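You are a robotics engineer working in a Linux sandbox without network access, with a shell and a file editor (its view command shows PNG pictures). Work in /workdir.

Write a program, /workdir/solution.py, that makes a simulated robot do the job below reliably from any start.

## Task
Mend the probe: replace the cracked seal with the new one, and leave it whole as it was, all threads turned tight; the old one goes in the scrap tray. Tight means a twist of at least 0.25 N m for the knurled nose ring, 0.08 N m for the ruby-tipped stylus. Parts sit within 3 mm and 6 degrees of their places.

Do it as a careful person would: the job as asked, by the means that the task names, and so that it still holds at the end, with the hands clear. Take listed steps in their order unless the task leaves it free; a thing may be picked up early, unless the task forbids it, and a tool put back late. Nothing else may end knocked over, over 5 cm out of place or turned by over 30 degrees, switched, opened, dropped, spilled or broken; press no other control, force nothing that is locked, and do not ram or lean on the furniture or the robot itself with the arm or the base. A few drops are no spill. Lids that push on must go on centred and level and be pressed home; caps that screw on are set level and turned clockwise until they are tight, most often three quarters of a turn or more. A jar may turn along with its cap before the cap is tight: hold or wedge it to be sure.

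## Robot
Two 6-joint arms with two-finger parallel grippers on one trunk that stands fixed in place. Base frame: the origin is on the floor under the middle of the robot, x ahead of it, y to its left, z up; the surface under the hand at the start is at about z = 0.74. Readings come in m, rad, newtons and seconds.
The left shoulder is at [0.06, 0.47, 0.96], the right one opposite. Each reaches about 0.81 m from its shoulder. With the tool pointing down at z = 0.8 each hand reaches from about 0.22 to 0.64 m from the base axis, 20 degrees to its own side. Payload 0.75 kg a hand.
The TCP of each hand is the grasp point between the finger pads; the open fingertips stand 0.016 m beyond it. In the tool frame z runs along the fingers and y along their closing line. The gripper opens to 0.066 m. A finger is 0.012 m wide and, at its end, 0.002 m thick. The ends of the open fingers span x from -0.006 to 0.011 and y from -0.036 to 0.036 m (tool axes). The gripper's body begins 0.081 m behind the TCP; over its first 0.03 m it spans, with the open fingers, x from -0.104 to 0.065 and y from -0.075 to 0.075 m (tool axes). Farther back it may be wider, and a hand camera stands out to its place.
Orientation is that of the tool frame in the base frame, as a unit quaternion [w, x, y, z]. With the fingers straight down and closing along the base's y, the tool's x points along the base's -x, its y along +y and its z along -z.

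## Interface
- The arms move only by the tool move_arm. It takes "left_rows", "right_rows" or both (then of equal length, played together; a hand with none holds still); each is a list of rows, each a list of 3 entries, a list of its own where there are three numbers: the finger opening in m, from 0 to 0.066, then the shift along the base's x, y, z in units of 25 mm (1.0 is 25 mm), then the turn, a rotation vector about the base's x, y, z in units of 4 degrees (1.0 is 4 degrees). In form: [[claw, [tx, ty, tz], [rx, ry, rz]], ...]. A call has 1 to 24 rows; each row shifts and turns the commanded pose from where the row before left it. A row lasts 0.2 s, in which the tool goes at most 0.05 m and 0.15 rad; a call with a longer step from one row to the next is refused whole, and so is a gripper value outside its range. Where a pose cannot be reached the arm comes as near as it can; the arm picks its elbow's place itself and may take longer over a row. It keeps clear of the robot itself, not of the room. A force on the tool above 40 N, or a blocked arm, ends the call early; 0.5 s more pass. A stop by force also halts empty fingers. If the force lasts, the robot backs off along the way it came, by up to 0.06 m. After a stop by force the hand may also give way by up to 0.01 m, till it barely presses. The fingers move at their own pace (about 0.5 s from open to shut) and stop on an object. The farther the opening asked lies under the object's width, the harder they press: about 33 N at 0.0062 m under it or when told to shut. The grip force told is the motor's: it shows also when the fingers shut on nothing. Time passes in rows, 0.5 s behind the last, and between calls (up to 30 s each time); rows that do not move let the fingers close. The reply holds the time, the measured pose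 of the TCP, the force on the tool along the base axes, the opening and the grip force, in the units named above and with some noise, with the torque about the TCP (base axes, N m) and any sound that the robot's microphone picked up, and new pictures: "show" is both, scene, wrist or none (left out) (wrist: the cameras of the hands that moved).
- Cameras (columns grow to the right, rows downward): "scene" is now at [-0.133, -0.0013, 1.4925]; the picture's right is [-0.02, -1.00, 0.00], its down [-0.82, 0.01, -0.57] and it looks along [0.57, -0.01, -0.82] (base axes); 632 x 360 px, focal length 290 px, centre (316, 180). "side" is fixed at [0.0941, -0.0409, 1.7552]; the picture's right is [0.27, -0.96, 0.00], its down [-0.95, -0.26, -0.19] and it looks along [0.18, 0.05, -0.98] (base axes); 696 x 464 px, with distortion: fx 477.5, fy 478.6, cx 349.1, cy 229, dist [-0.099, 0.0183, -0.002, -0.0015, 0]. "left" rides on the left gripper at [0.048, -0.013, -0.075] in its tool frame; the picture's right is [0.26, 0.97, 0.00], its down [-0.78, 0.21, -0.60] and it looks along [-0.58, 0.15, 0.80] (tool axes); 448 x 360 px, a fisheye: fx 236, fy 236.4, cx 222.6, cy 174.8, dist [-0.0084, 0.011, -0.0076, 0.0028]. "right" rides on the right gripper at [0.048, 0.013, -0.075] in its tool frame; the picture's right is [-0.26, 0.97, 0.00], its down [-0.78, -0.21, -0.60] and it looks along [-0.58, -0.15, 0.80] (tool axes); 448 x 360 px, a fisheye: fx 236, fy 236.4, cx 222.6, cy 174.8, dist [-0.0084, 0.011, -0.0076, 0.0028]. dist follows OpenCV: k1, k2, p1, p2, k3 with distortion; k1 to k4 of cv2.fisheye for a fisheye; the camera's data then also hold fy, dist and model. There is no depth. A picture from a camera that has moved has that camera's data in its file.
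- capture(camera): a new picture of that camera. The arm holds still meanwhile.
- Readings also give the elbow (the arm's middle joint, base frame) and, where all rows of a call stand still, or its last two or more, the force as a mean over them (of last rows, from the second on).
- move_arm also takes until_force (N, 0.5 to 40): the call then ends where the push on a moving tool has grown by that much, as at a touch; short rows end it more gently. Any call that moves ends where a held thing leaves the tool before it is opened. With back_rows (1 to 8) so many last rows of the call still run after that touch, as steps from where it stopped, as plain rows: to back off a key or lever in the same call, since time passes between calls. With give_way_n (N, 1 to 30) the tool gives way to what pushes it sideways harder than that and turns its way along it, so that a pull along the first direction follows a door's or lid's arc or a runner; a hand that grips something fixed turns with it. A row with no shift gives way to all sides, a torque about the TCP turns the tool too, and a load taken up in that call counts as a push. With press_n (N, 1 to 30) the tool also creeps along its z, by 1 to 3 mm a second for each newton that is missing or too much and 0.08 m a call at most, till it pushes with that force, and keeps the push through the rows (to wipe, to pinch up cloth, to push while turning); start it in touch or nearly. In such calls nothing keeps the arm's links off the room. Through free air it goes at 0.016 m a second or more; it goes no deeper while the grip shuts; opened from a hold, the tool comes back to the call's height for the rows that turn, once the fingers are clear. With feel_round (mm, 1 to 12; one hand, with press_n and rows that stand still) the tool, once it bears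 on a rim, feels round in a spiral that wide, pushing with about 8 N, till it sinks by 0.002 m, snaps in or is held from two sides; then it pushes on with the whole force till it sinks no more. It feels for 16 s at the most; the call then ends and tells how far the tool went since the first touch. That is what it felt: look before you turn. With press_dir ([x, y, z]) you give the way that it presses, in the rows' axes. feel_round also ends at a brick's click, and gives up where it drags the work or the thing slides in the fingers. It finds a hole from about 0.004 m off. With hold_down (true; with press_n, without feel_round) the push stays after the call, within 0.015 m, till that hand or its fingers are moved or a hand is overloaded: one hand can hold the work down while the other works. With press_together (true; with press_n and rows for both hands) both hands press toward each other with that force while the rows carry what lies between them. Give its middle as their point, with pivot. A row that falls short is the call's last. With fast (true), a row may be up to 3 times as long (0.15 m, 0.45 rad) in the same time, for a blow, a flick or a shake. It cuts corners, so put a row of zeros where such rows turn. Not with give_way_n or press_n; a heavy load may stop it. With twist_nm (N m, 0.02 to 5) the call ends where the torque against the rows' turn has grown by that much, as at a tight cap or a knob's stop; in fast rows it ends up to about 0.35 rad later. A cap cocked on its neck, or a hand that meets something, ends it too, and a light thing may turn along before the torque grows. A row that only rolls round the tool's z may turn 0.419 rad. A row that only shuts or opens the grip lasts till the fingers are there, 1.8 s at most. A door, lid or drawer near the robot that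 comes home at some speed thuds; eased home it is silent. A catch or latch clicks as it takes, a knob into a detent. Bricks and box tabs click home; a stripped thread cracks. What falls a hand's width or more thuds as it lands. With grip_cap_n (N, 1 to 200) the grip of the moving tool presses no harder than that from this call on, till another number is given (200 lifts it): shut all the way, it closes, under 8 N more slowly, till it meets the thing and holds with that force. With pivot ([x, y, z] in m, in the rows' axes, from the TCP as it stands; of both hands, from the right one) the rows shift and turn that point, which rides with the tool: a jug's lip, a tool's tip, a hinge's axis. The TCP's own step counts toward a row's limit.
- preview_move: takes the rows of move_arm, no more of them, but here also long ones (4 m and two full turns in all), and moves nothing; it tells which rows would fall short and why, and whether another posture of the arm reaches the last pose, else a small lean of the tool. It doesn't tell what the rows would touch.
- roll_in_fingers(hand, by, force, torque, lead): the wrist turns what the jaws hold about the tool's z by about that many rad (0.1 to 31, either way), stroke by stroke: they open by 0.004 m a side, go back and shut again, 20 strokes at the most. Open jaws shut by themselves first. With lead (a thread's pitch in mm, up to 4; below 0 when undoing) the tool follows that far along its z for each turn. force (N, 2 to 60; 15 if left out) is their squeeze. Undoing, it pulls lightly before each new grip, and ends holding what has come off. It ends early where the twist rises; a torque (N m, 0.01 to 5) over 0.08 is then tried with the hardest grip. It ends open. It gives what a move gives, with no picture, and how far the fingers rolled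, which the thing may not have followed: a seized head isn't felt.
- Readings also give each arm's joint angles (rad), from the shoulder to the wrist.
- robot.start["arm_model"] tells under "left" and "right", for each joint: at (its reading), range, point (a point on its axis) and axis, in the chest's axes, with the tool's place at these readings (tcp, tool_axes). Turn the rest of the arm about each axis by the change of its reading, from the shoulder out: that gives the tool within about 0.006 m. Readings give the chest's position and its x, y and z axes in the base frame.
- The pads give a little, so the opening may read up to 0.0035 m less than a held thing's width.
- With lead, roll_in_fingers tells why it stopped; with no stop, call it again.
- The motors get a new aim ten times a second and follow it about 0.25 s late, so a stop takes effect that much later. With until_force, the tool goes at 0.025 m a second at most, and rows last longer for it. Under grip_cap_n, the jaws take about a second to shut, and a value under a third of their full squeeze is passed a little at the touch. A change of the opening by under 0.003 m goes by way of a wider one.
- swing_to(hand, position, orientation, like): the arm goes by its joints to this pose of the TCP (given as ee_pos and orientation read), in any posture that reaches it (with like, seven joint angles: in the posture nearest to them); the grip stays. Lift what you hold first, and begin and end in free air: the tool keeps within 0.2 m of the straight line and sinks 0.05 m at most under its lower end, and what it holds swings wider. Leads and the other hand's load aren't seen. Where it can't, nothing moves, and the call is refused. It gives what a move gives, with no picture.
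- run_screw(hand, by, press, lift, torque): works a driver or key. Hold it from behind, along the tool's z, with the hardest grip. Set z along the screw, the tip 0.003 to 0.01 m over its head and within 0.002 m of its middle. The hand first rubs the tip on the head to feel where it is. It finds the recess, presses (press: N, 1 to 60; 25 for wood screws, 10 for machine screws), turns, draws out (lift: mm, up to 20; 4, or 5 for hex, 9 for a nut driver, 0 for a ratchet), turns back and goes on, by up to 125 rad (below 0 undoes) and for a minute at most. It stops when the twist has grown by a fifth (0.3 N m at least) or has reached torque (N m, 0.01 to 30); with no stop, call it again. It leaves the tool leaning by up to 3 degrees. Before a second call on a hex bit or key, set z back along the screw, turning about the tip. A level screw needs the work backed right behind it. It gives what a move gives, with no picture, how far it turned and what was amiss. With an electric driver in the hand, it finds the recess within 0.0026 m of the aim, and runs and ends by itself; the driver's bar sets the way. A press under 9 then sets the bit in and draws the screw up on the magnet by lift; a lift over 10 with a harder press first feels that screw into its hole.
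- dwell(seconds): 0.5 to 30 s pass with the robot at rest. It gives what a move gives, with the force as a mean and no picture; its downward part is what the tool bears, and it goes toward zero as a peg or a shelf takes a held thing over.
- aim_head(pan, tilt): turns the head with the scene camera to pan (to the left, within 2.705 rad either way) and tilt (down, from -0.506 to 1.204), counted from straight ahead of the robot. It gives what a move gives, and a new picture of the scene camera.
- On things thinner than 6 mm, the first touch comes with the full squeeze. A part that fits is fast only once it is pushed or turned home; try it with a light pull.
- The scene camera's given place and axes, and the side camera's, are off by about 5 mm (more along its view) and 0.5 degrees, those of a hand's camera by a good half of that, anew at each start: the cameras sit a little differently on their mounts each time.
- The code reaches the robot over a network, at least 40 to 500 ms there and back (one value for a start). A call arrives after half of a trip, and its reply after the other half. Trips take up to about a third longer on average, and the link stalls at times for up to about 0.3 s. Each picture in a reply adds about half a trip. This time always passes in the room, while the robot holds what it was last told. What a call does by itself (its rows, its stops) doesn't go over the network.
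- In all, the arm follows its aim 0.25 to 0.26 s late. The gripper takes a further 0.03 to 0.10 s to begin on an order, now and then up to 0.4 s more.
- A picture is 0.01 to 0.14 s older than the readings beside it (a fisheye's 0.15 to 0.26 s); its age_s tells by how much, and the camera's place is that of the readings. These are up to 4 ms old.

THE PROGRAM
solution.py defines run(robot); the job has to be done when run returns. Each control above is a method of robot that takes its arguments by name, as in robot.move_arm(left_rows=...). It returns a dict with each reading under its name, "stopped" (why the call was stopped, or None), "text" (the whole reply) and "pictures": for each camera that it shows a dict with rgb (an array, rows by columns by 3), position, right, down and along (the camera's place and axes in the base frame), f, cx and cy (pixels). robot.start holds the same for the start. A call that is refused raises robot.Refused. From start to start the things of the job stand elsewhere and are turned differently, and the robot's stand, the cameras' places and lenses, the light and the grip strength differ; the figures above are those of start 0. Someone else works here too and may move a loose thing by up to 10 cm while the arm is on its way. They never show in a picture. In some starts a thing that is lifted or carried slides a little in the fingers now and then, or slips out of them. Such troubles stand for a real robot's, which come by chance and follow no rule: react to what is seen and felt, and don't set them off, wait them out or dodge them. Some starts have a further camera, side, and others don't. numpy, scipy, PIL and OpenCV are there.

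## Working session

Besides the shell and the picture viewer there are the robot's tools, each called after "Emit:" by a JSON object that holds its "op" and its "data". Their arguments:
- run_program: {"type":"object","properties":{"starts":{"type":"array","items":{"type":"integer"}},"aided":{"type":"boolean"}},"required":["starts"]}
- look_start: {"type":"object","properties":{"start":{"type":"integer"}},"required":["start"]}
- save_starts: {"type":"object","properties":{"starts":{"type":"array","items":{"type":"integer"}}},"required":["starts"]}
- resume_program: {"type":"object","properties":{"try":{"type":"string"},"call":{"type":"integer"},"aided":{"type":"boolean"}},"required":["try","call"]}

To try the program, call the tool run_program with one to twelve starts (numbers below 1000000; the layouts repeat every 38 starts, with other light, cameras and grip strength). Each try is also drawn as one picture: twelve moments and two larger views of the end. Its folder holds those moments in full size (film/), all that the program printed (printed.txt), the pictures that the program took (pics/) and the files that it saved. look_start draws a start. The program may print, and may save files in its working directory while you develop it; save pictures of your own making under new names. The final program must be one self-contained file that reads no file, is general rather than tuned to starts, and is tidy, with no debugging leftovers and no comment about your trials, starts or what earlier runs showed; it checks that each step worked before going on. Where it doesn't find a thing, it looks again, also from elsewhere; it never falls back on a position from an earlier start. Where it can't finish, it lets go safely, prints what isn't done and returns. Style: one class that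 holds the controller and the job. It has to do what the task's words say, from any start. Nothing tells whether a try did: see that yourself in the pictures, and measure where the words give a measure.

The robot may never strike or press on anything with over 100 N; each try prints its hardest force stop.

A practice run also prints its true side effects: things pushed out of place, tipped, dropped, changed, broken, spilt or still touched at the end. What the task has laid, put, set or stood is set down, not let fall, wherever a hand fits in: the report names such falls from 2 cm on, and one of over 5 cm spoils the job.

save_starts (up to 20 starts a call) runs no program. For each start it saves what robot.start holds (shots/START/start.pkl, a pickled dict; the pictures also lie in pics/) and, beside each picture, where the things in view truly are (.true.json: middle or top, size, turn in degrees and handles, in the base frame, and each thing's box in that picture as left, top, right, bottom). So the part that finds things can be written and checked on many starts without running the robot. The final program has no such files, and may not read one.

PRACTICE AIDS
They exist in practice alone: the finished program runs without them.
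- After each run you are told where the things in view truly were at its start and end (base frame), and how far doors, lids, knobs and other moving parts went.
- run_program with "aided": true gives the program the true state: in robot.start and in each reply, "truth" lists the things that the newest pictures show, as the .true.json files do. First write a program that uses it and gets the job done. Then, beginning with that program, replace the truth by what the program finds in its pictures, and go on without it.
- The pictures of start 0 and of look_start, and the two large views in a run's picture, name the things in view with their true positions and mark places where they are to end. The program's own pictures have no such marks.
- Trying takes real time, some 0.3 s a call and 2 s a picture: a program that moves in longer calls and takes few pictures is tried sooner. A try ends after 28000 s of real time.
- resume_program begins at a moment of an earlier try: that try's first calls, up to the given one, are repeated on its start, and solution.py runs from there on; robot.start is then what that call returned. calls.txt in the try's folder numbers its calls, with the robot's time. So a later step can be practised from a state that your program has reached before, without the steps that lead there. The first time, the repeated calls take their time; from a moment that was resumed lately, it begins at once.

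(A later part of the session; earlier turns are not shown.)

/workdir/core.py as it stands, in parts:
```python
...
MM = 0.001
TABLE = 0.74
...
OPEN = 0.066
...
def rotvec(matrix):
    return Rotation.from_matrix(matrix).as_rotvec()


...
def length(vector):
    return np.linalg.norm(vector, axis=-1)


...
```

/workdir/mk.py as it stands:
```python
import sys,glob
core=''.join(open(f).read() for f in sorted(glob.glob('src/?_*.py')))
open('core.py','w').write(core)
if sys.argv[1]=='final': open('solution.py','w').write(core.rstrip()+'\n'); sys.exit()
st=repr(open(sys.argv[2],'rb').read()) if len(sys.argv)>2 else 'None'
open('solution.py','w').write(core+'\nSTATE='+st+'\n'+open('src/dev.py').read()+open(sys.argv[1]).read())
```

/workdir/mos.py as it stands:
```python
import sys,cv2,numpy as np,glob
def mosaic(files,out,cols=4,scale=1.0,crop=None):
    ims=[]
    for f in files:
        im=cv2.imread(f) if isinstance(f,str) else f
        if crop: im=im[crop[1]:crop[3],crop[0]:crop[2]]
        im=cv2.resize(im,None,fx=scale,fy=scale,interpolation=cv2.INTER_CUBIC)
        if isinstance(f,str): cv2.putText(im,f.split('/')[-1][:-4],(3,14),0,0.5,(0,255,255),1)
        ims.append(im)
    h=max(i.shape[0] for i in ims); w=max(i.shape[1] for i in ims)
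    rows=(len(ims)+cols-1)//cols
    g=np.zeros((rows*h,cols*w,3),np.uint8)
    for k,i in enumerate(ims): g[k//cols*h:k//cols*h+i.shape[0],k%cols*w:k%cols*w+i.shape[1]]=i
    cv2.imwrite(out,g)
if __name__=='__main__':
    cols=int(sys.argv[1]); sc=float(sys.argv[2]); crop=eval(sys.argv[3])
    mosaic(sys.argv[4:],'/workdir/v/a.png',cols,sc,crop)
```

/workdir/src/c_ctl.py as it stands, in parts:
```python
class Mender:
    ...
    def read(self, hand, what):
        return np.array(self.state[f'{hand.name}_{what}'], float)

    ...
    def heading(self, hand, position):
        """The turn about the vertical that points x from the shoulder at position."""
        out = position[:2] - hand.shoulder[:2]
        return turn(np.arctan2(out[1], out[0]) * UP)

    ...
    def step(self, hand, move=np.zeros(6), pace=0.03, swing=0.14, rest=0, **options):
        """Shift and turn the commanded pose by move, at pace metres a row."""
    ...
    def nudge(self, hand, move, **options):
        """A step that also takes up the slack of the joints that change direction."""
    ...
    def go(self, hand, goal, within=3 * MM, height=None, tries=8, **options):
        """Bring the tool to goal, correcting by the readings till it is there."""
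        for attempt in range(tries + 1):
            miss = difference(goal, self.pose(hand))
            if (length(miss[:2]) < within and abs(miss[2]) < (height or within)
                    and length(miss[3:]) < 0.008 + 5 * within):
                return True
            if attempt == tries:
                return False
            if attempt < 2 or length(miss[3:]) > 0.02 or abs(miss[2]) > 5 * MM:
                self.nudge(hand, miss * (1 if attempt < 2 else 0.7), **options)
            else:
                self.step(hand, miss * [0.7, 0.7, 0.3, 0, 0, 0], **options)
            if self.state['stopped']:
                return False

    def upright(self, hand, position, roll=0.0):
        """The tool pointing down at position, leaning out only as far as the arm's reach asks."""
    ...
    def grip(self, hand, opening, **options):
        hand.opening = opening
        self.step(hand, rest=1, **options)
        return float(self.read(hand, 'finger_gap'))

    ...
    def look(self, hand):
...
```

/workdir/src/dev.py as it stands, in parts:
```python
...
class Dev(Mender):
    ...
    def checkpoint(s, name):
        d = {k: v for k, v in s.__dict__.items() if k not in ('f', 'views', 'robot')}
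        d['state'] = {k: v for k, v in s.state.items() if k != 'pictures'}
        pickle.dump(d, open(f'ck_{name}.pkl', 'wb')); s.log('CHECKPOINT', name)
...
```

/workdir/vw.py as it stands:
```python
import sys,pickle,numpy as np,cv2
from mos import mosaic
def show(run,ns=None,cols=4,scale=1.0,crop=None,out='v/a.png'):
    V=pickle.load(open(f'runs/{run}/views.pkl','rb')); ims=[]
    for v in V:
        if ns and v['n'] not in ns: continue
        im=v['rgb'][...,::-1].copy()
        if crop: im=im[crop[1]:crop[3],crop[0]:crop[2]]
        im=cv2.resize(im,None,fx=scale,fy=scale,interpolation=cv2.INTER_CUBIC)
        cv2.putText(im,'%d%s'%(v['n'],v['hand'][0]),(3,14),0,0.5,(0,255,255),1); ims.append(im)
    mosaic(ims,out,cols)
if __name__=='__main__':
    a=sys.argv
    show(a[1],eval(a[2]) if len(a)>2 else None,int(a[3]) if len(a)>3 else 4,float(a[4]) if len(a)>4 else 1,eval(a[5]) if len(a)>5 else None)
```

View /workdir/v/a.png

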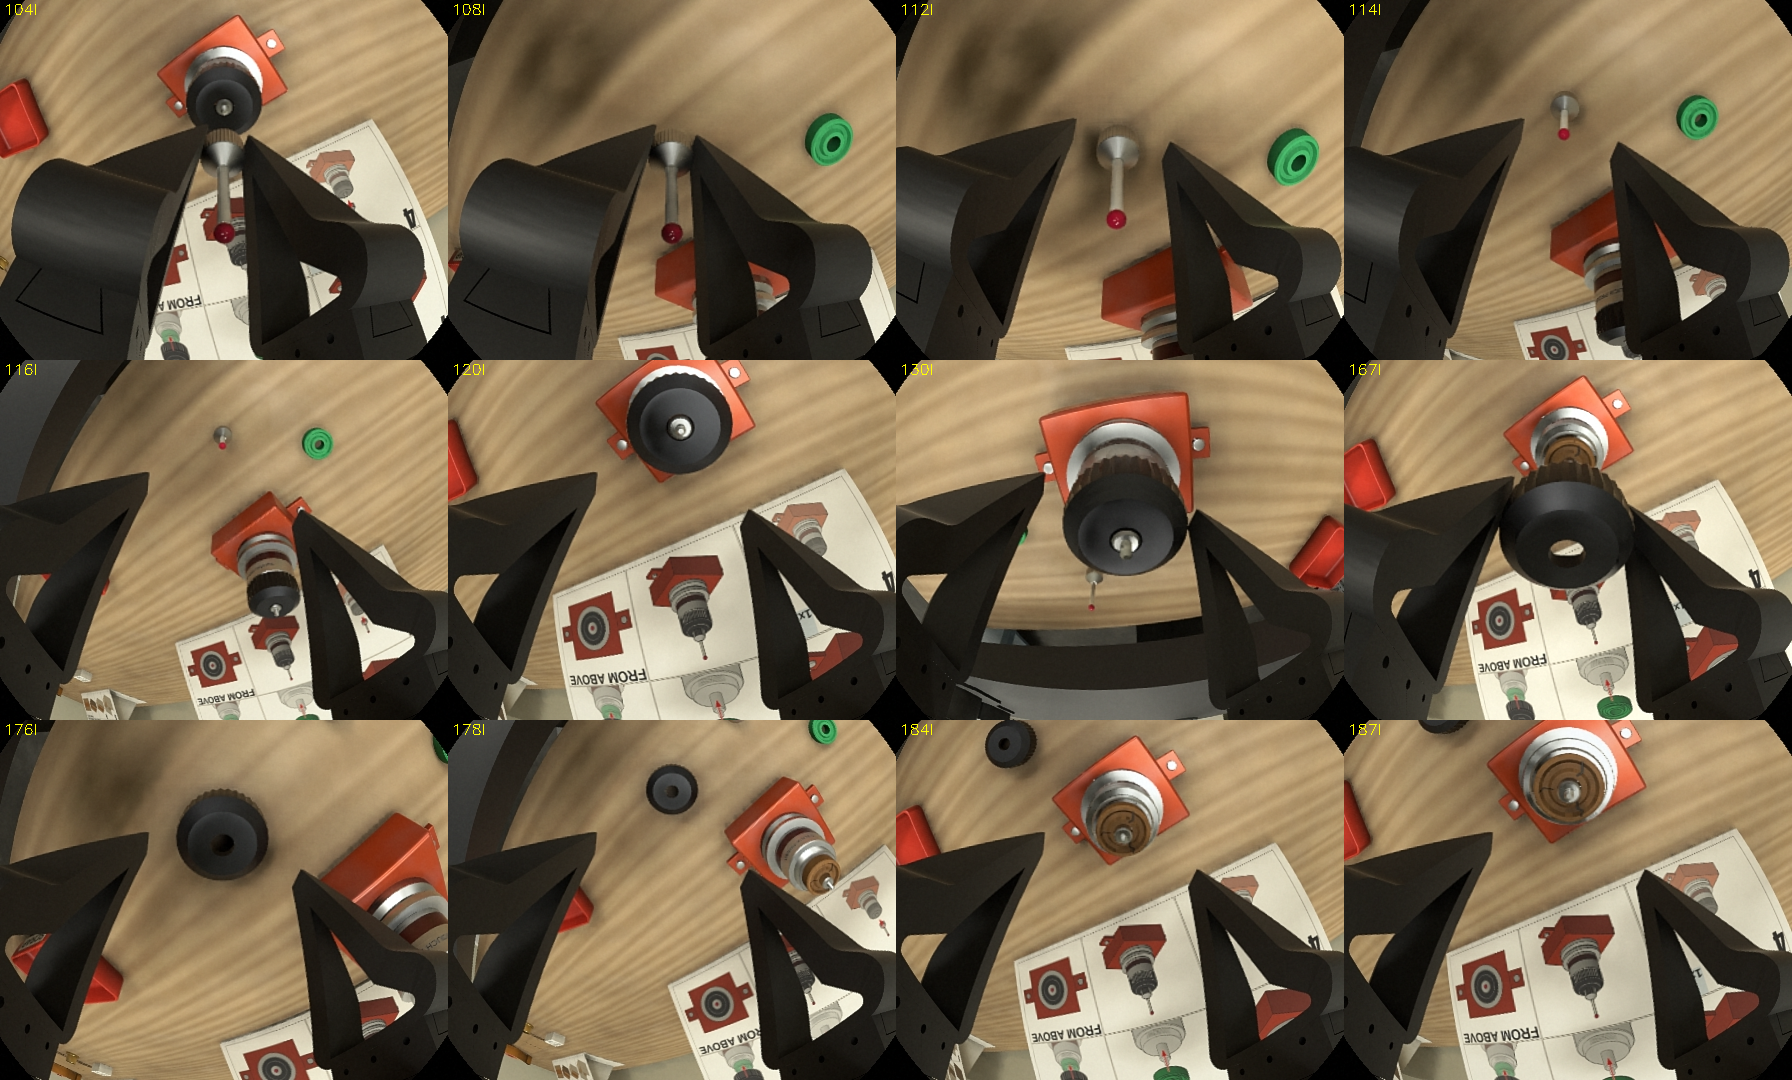

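```bash
cd /workdir && python3 vw.py 012_start0 [118,123,130,184,190,193] 3 3 "(130,10,330,230)"
```

```text
(no output)
```

View /workdir/v/a.png

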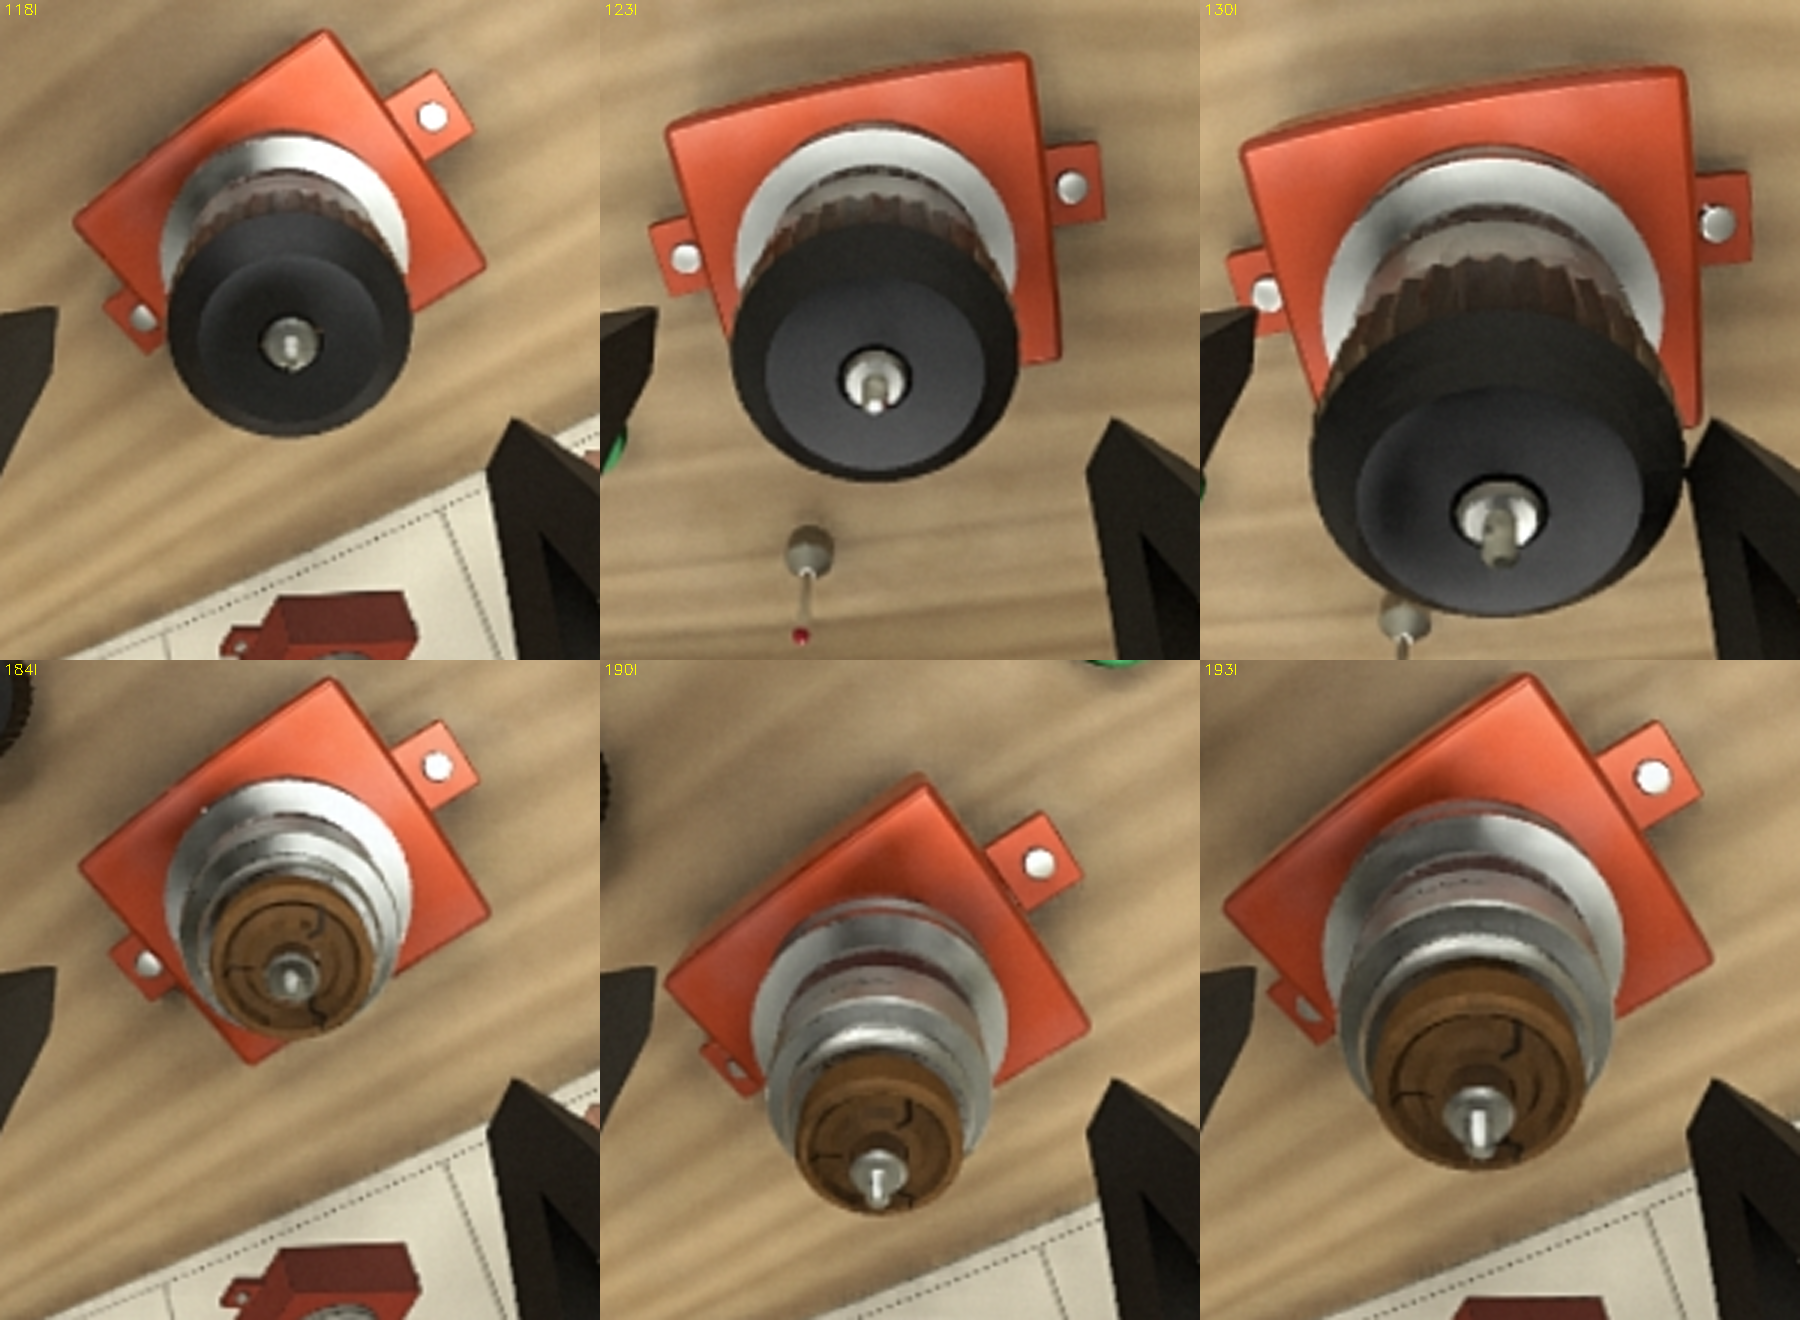

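```bash
cd /workdir && python3 - <<'E'
s=open('src/c_ctl.py').read()
s=s.replace("""            if attempt < 2 or length(miss[3:]) > 0.02 or abs(miss[2]) > 5 * MM:
                self.nudge(""","""            if length(miss[3:]) > 0.15:
                pose = self.pose(hand)
                sweep = self.heading(hand, goal[:3, 3]) @ self.heading(hand, pose[:3, 3]).T
                lead = sweep @ hand.aim[:3, :3] @ pose[:3, :3].T @ sweep.T
                miss[3:] = rotvec(lead @ goal[:3, :3] @ hand.aim[:3, :3].T)
            if attempt < 2 or length(miss[3:]) > 0.02 or abs(miss[2]) > 5 * MM:
                self.nudge(""")
open('src/c_ctl.py','w').write(s)
E
cat > eh.py <<'E'
def roll(m,h,a,dz=0,**k):
    z=h.aim[:3,2]
    return m.step(h,np.r_[0,0,dz,-z*a],**{'swing':0.4 if dz==0 else 0.14,**k})
def tr(m,name):
    for t in m.state['truth']:
        if name in t['name']: return np.array(t['centre'])
def pick(m,h,name,z,opening):
    m.grip(h,opening); S=tr(m,name); S[2]=TABLE
    m.go(h,m.upright(h,S+[0,0,0.17]),0.01); m.look(h)
    m.go(h,m.upright(h,S+[0,0,0.06]),0.003); m.look(h)
    m.go(h,m.upright(h,S+[0,0,z]),0.0015,height=0.002); m.look(h)
    m.grip(h,0.0,grip_cap_n=200); m.look(h)
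    m.go(h,m.upright(h,S+[0,0,0.17]),0.01); m.look(h)
def over(m,h,name,z,off=(0,0),a=0):
    P=m.probe[:3,3]
    for w in (0.003,0.001,0.001):
        d=m.pose(h)[:3,3]-tr(m,name)
        m.go(h,m.upright(h,P+[off[0],off[1],z]+d,a),w,height=0.003)
    m.look(h)
E
cat eh.py > e7.py; cat >> e7.py <<'E'
def experiment(m):
    P=m.probe[:3,3]
    h,o=m.hands['left'],m.hands['right']
    h.bias=np.r_[0.0015,0.0005,-0.0012,np.radians([2.85,0.95,-2.7])]
    m.grip(h,0.05)
    m.go(h,m.upright(h,P+[0,0,0.1125]),0.0015,height=0.0015); m.look(h)
    m.grip(h,0.0); m.look(h)
    for i in range(4):
        m.step(h,[0,0,0.012,0,0,0])
    m.go(h,m.upright(h,P+[0,0,0.17]),0.003); m.look(h)
    S=np.array([0.36,-0.08,TABLE])
    m.go(h,m.upright(h,S+[0,0,0.17]),0.01); m.look(h)
    m.go(h,m.upright(h,S+[0,0,0.03]),0.004); m.look(h)
    m.step(h,rest=12,press_n=4)
    m.grip(h,0.05); m.look(h)
    m.nudge(h,np.r_[0,0,0.04,0,0,0]); m.look(h)
    m.go(h,m.upright(h,S+[0,0,0.17]),0.01); m.look(h)
    m.go(h,m.upright(h,P+[0,0,0.16]),0.01); m.look(h)
    m.go(h,m.upright(h,P+[0,0,0.125]),0.01); m.look(h)
    m.go(h,m.upright(h,P+[-0.03,0.03,0.14]),0.01); m.look(h)
    m.go(h,m.upright(h,P+[-0.07,0.07,0.17]),0.01); m.look(h)
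    pick(m,h,'new seal',0.018,0.05)
    m.go(h,m.upright(h,P+[0,0,0.17]),0.003); m.look(h)
    over(m,h,'new seal',0.135)
    over(m,h,'new seal',0.125,(0.0015,0.001))
    m.checkpoint('a')
    m.step(h,rest=8,press_n=6,feel_round=4); m.look(h)
    m.step(h,rest=12,press_n=6); m.look(h)
    m.grip(h,0.05); m.look(h)
    m.go(h,m.upright(h,P+[0,0,0.17]),0.01); m.look(h)
    m.go(h,m.upright(h,P+[-0.08,0,0.17]),0.01); m.look(h)
    pick(m,h,'nose ring',0.019,OPEN)
    m.go(h,m.upright(h,P+[0,0,0.17],2.7),0.003); m.look(h)
    over(m,h,'nose ring',0.135,a=2.7)
    m.checkpoint('b')
E
python3 mk.py e7.py runs/012_start0/ck_c.pkl
```

```text
(no output)
```

Emit:
{"op": "resume_program", "data": {"try": "012_start0", "call": 193, "aided": true}}

```text
start 0: the program ran to its end; ended at 389 s after 189 calls; force stops 0; side effects: none; picture: runs/013_start0/film.png
truly, at the start (base frame, m): new seal middle [0.358, 0.166, 0.745], turned -85.0 degrees; knurled nose ring middle [0.41, 0.05, 0.837], turned -90.0 degrees; ruby-tipped stylus middle [0.41, 0.05, 0.876], turned -90.0 degrees; scrap top [0.261, -0.204, 0.744], turned -116.0 degrees; scrap tray middle [0.261, -0.204, 0.754], turned -116.0 degrees; leaflet middle [0.623, -0.042, 0.873], turned -96.0 degrees
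truly, at the end (base frame, m): new seal middle [0.287, 0.159, 0.745], turned -87.0 degrees; knurled nose ring middle [0.298, 0.003, 0.752], turned -106.0 degrees; ruby-tipped stylus middle [0.29, 0.099, 0.765], turned 137.0 degrees; cracked seal middle [0.364, -0.088, 0.745], turned -104.0 degrees; scrap top [0.261, -0.204, 0.744], turned -116.0 degrees; leaflet middle [0.623, -0.042, 0.873], turned -96.0 degrees; scrap tray middle [0.261, -0.204, 0.754], turned -116.0 degrees
```

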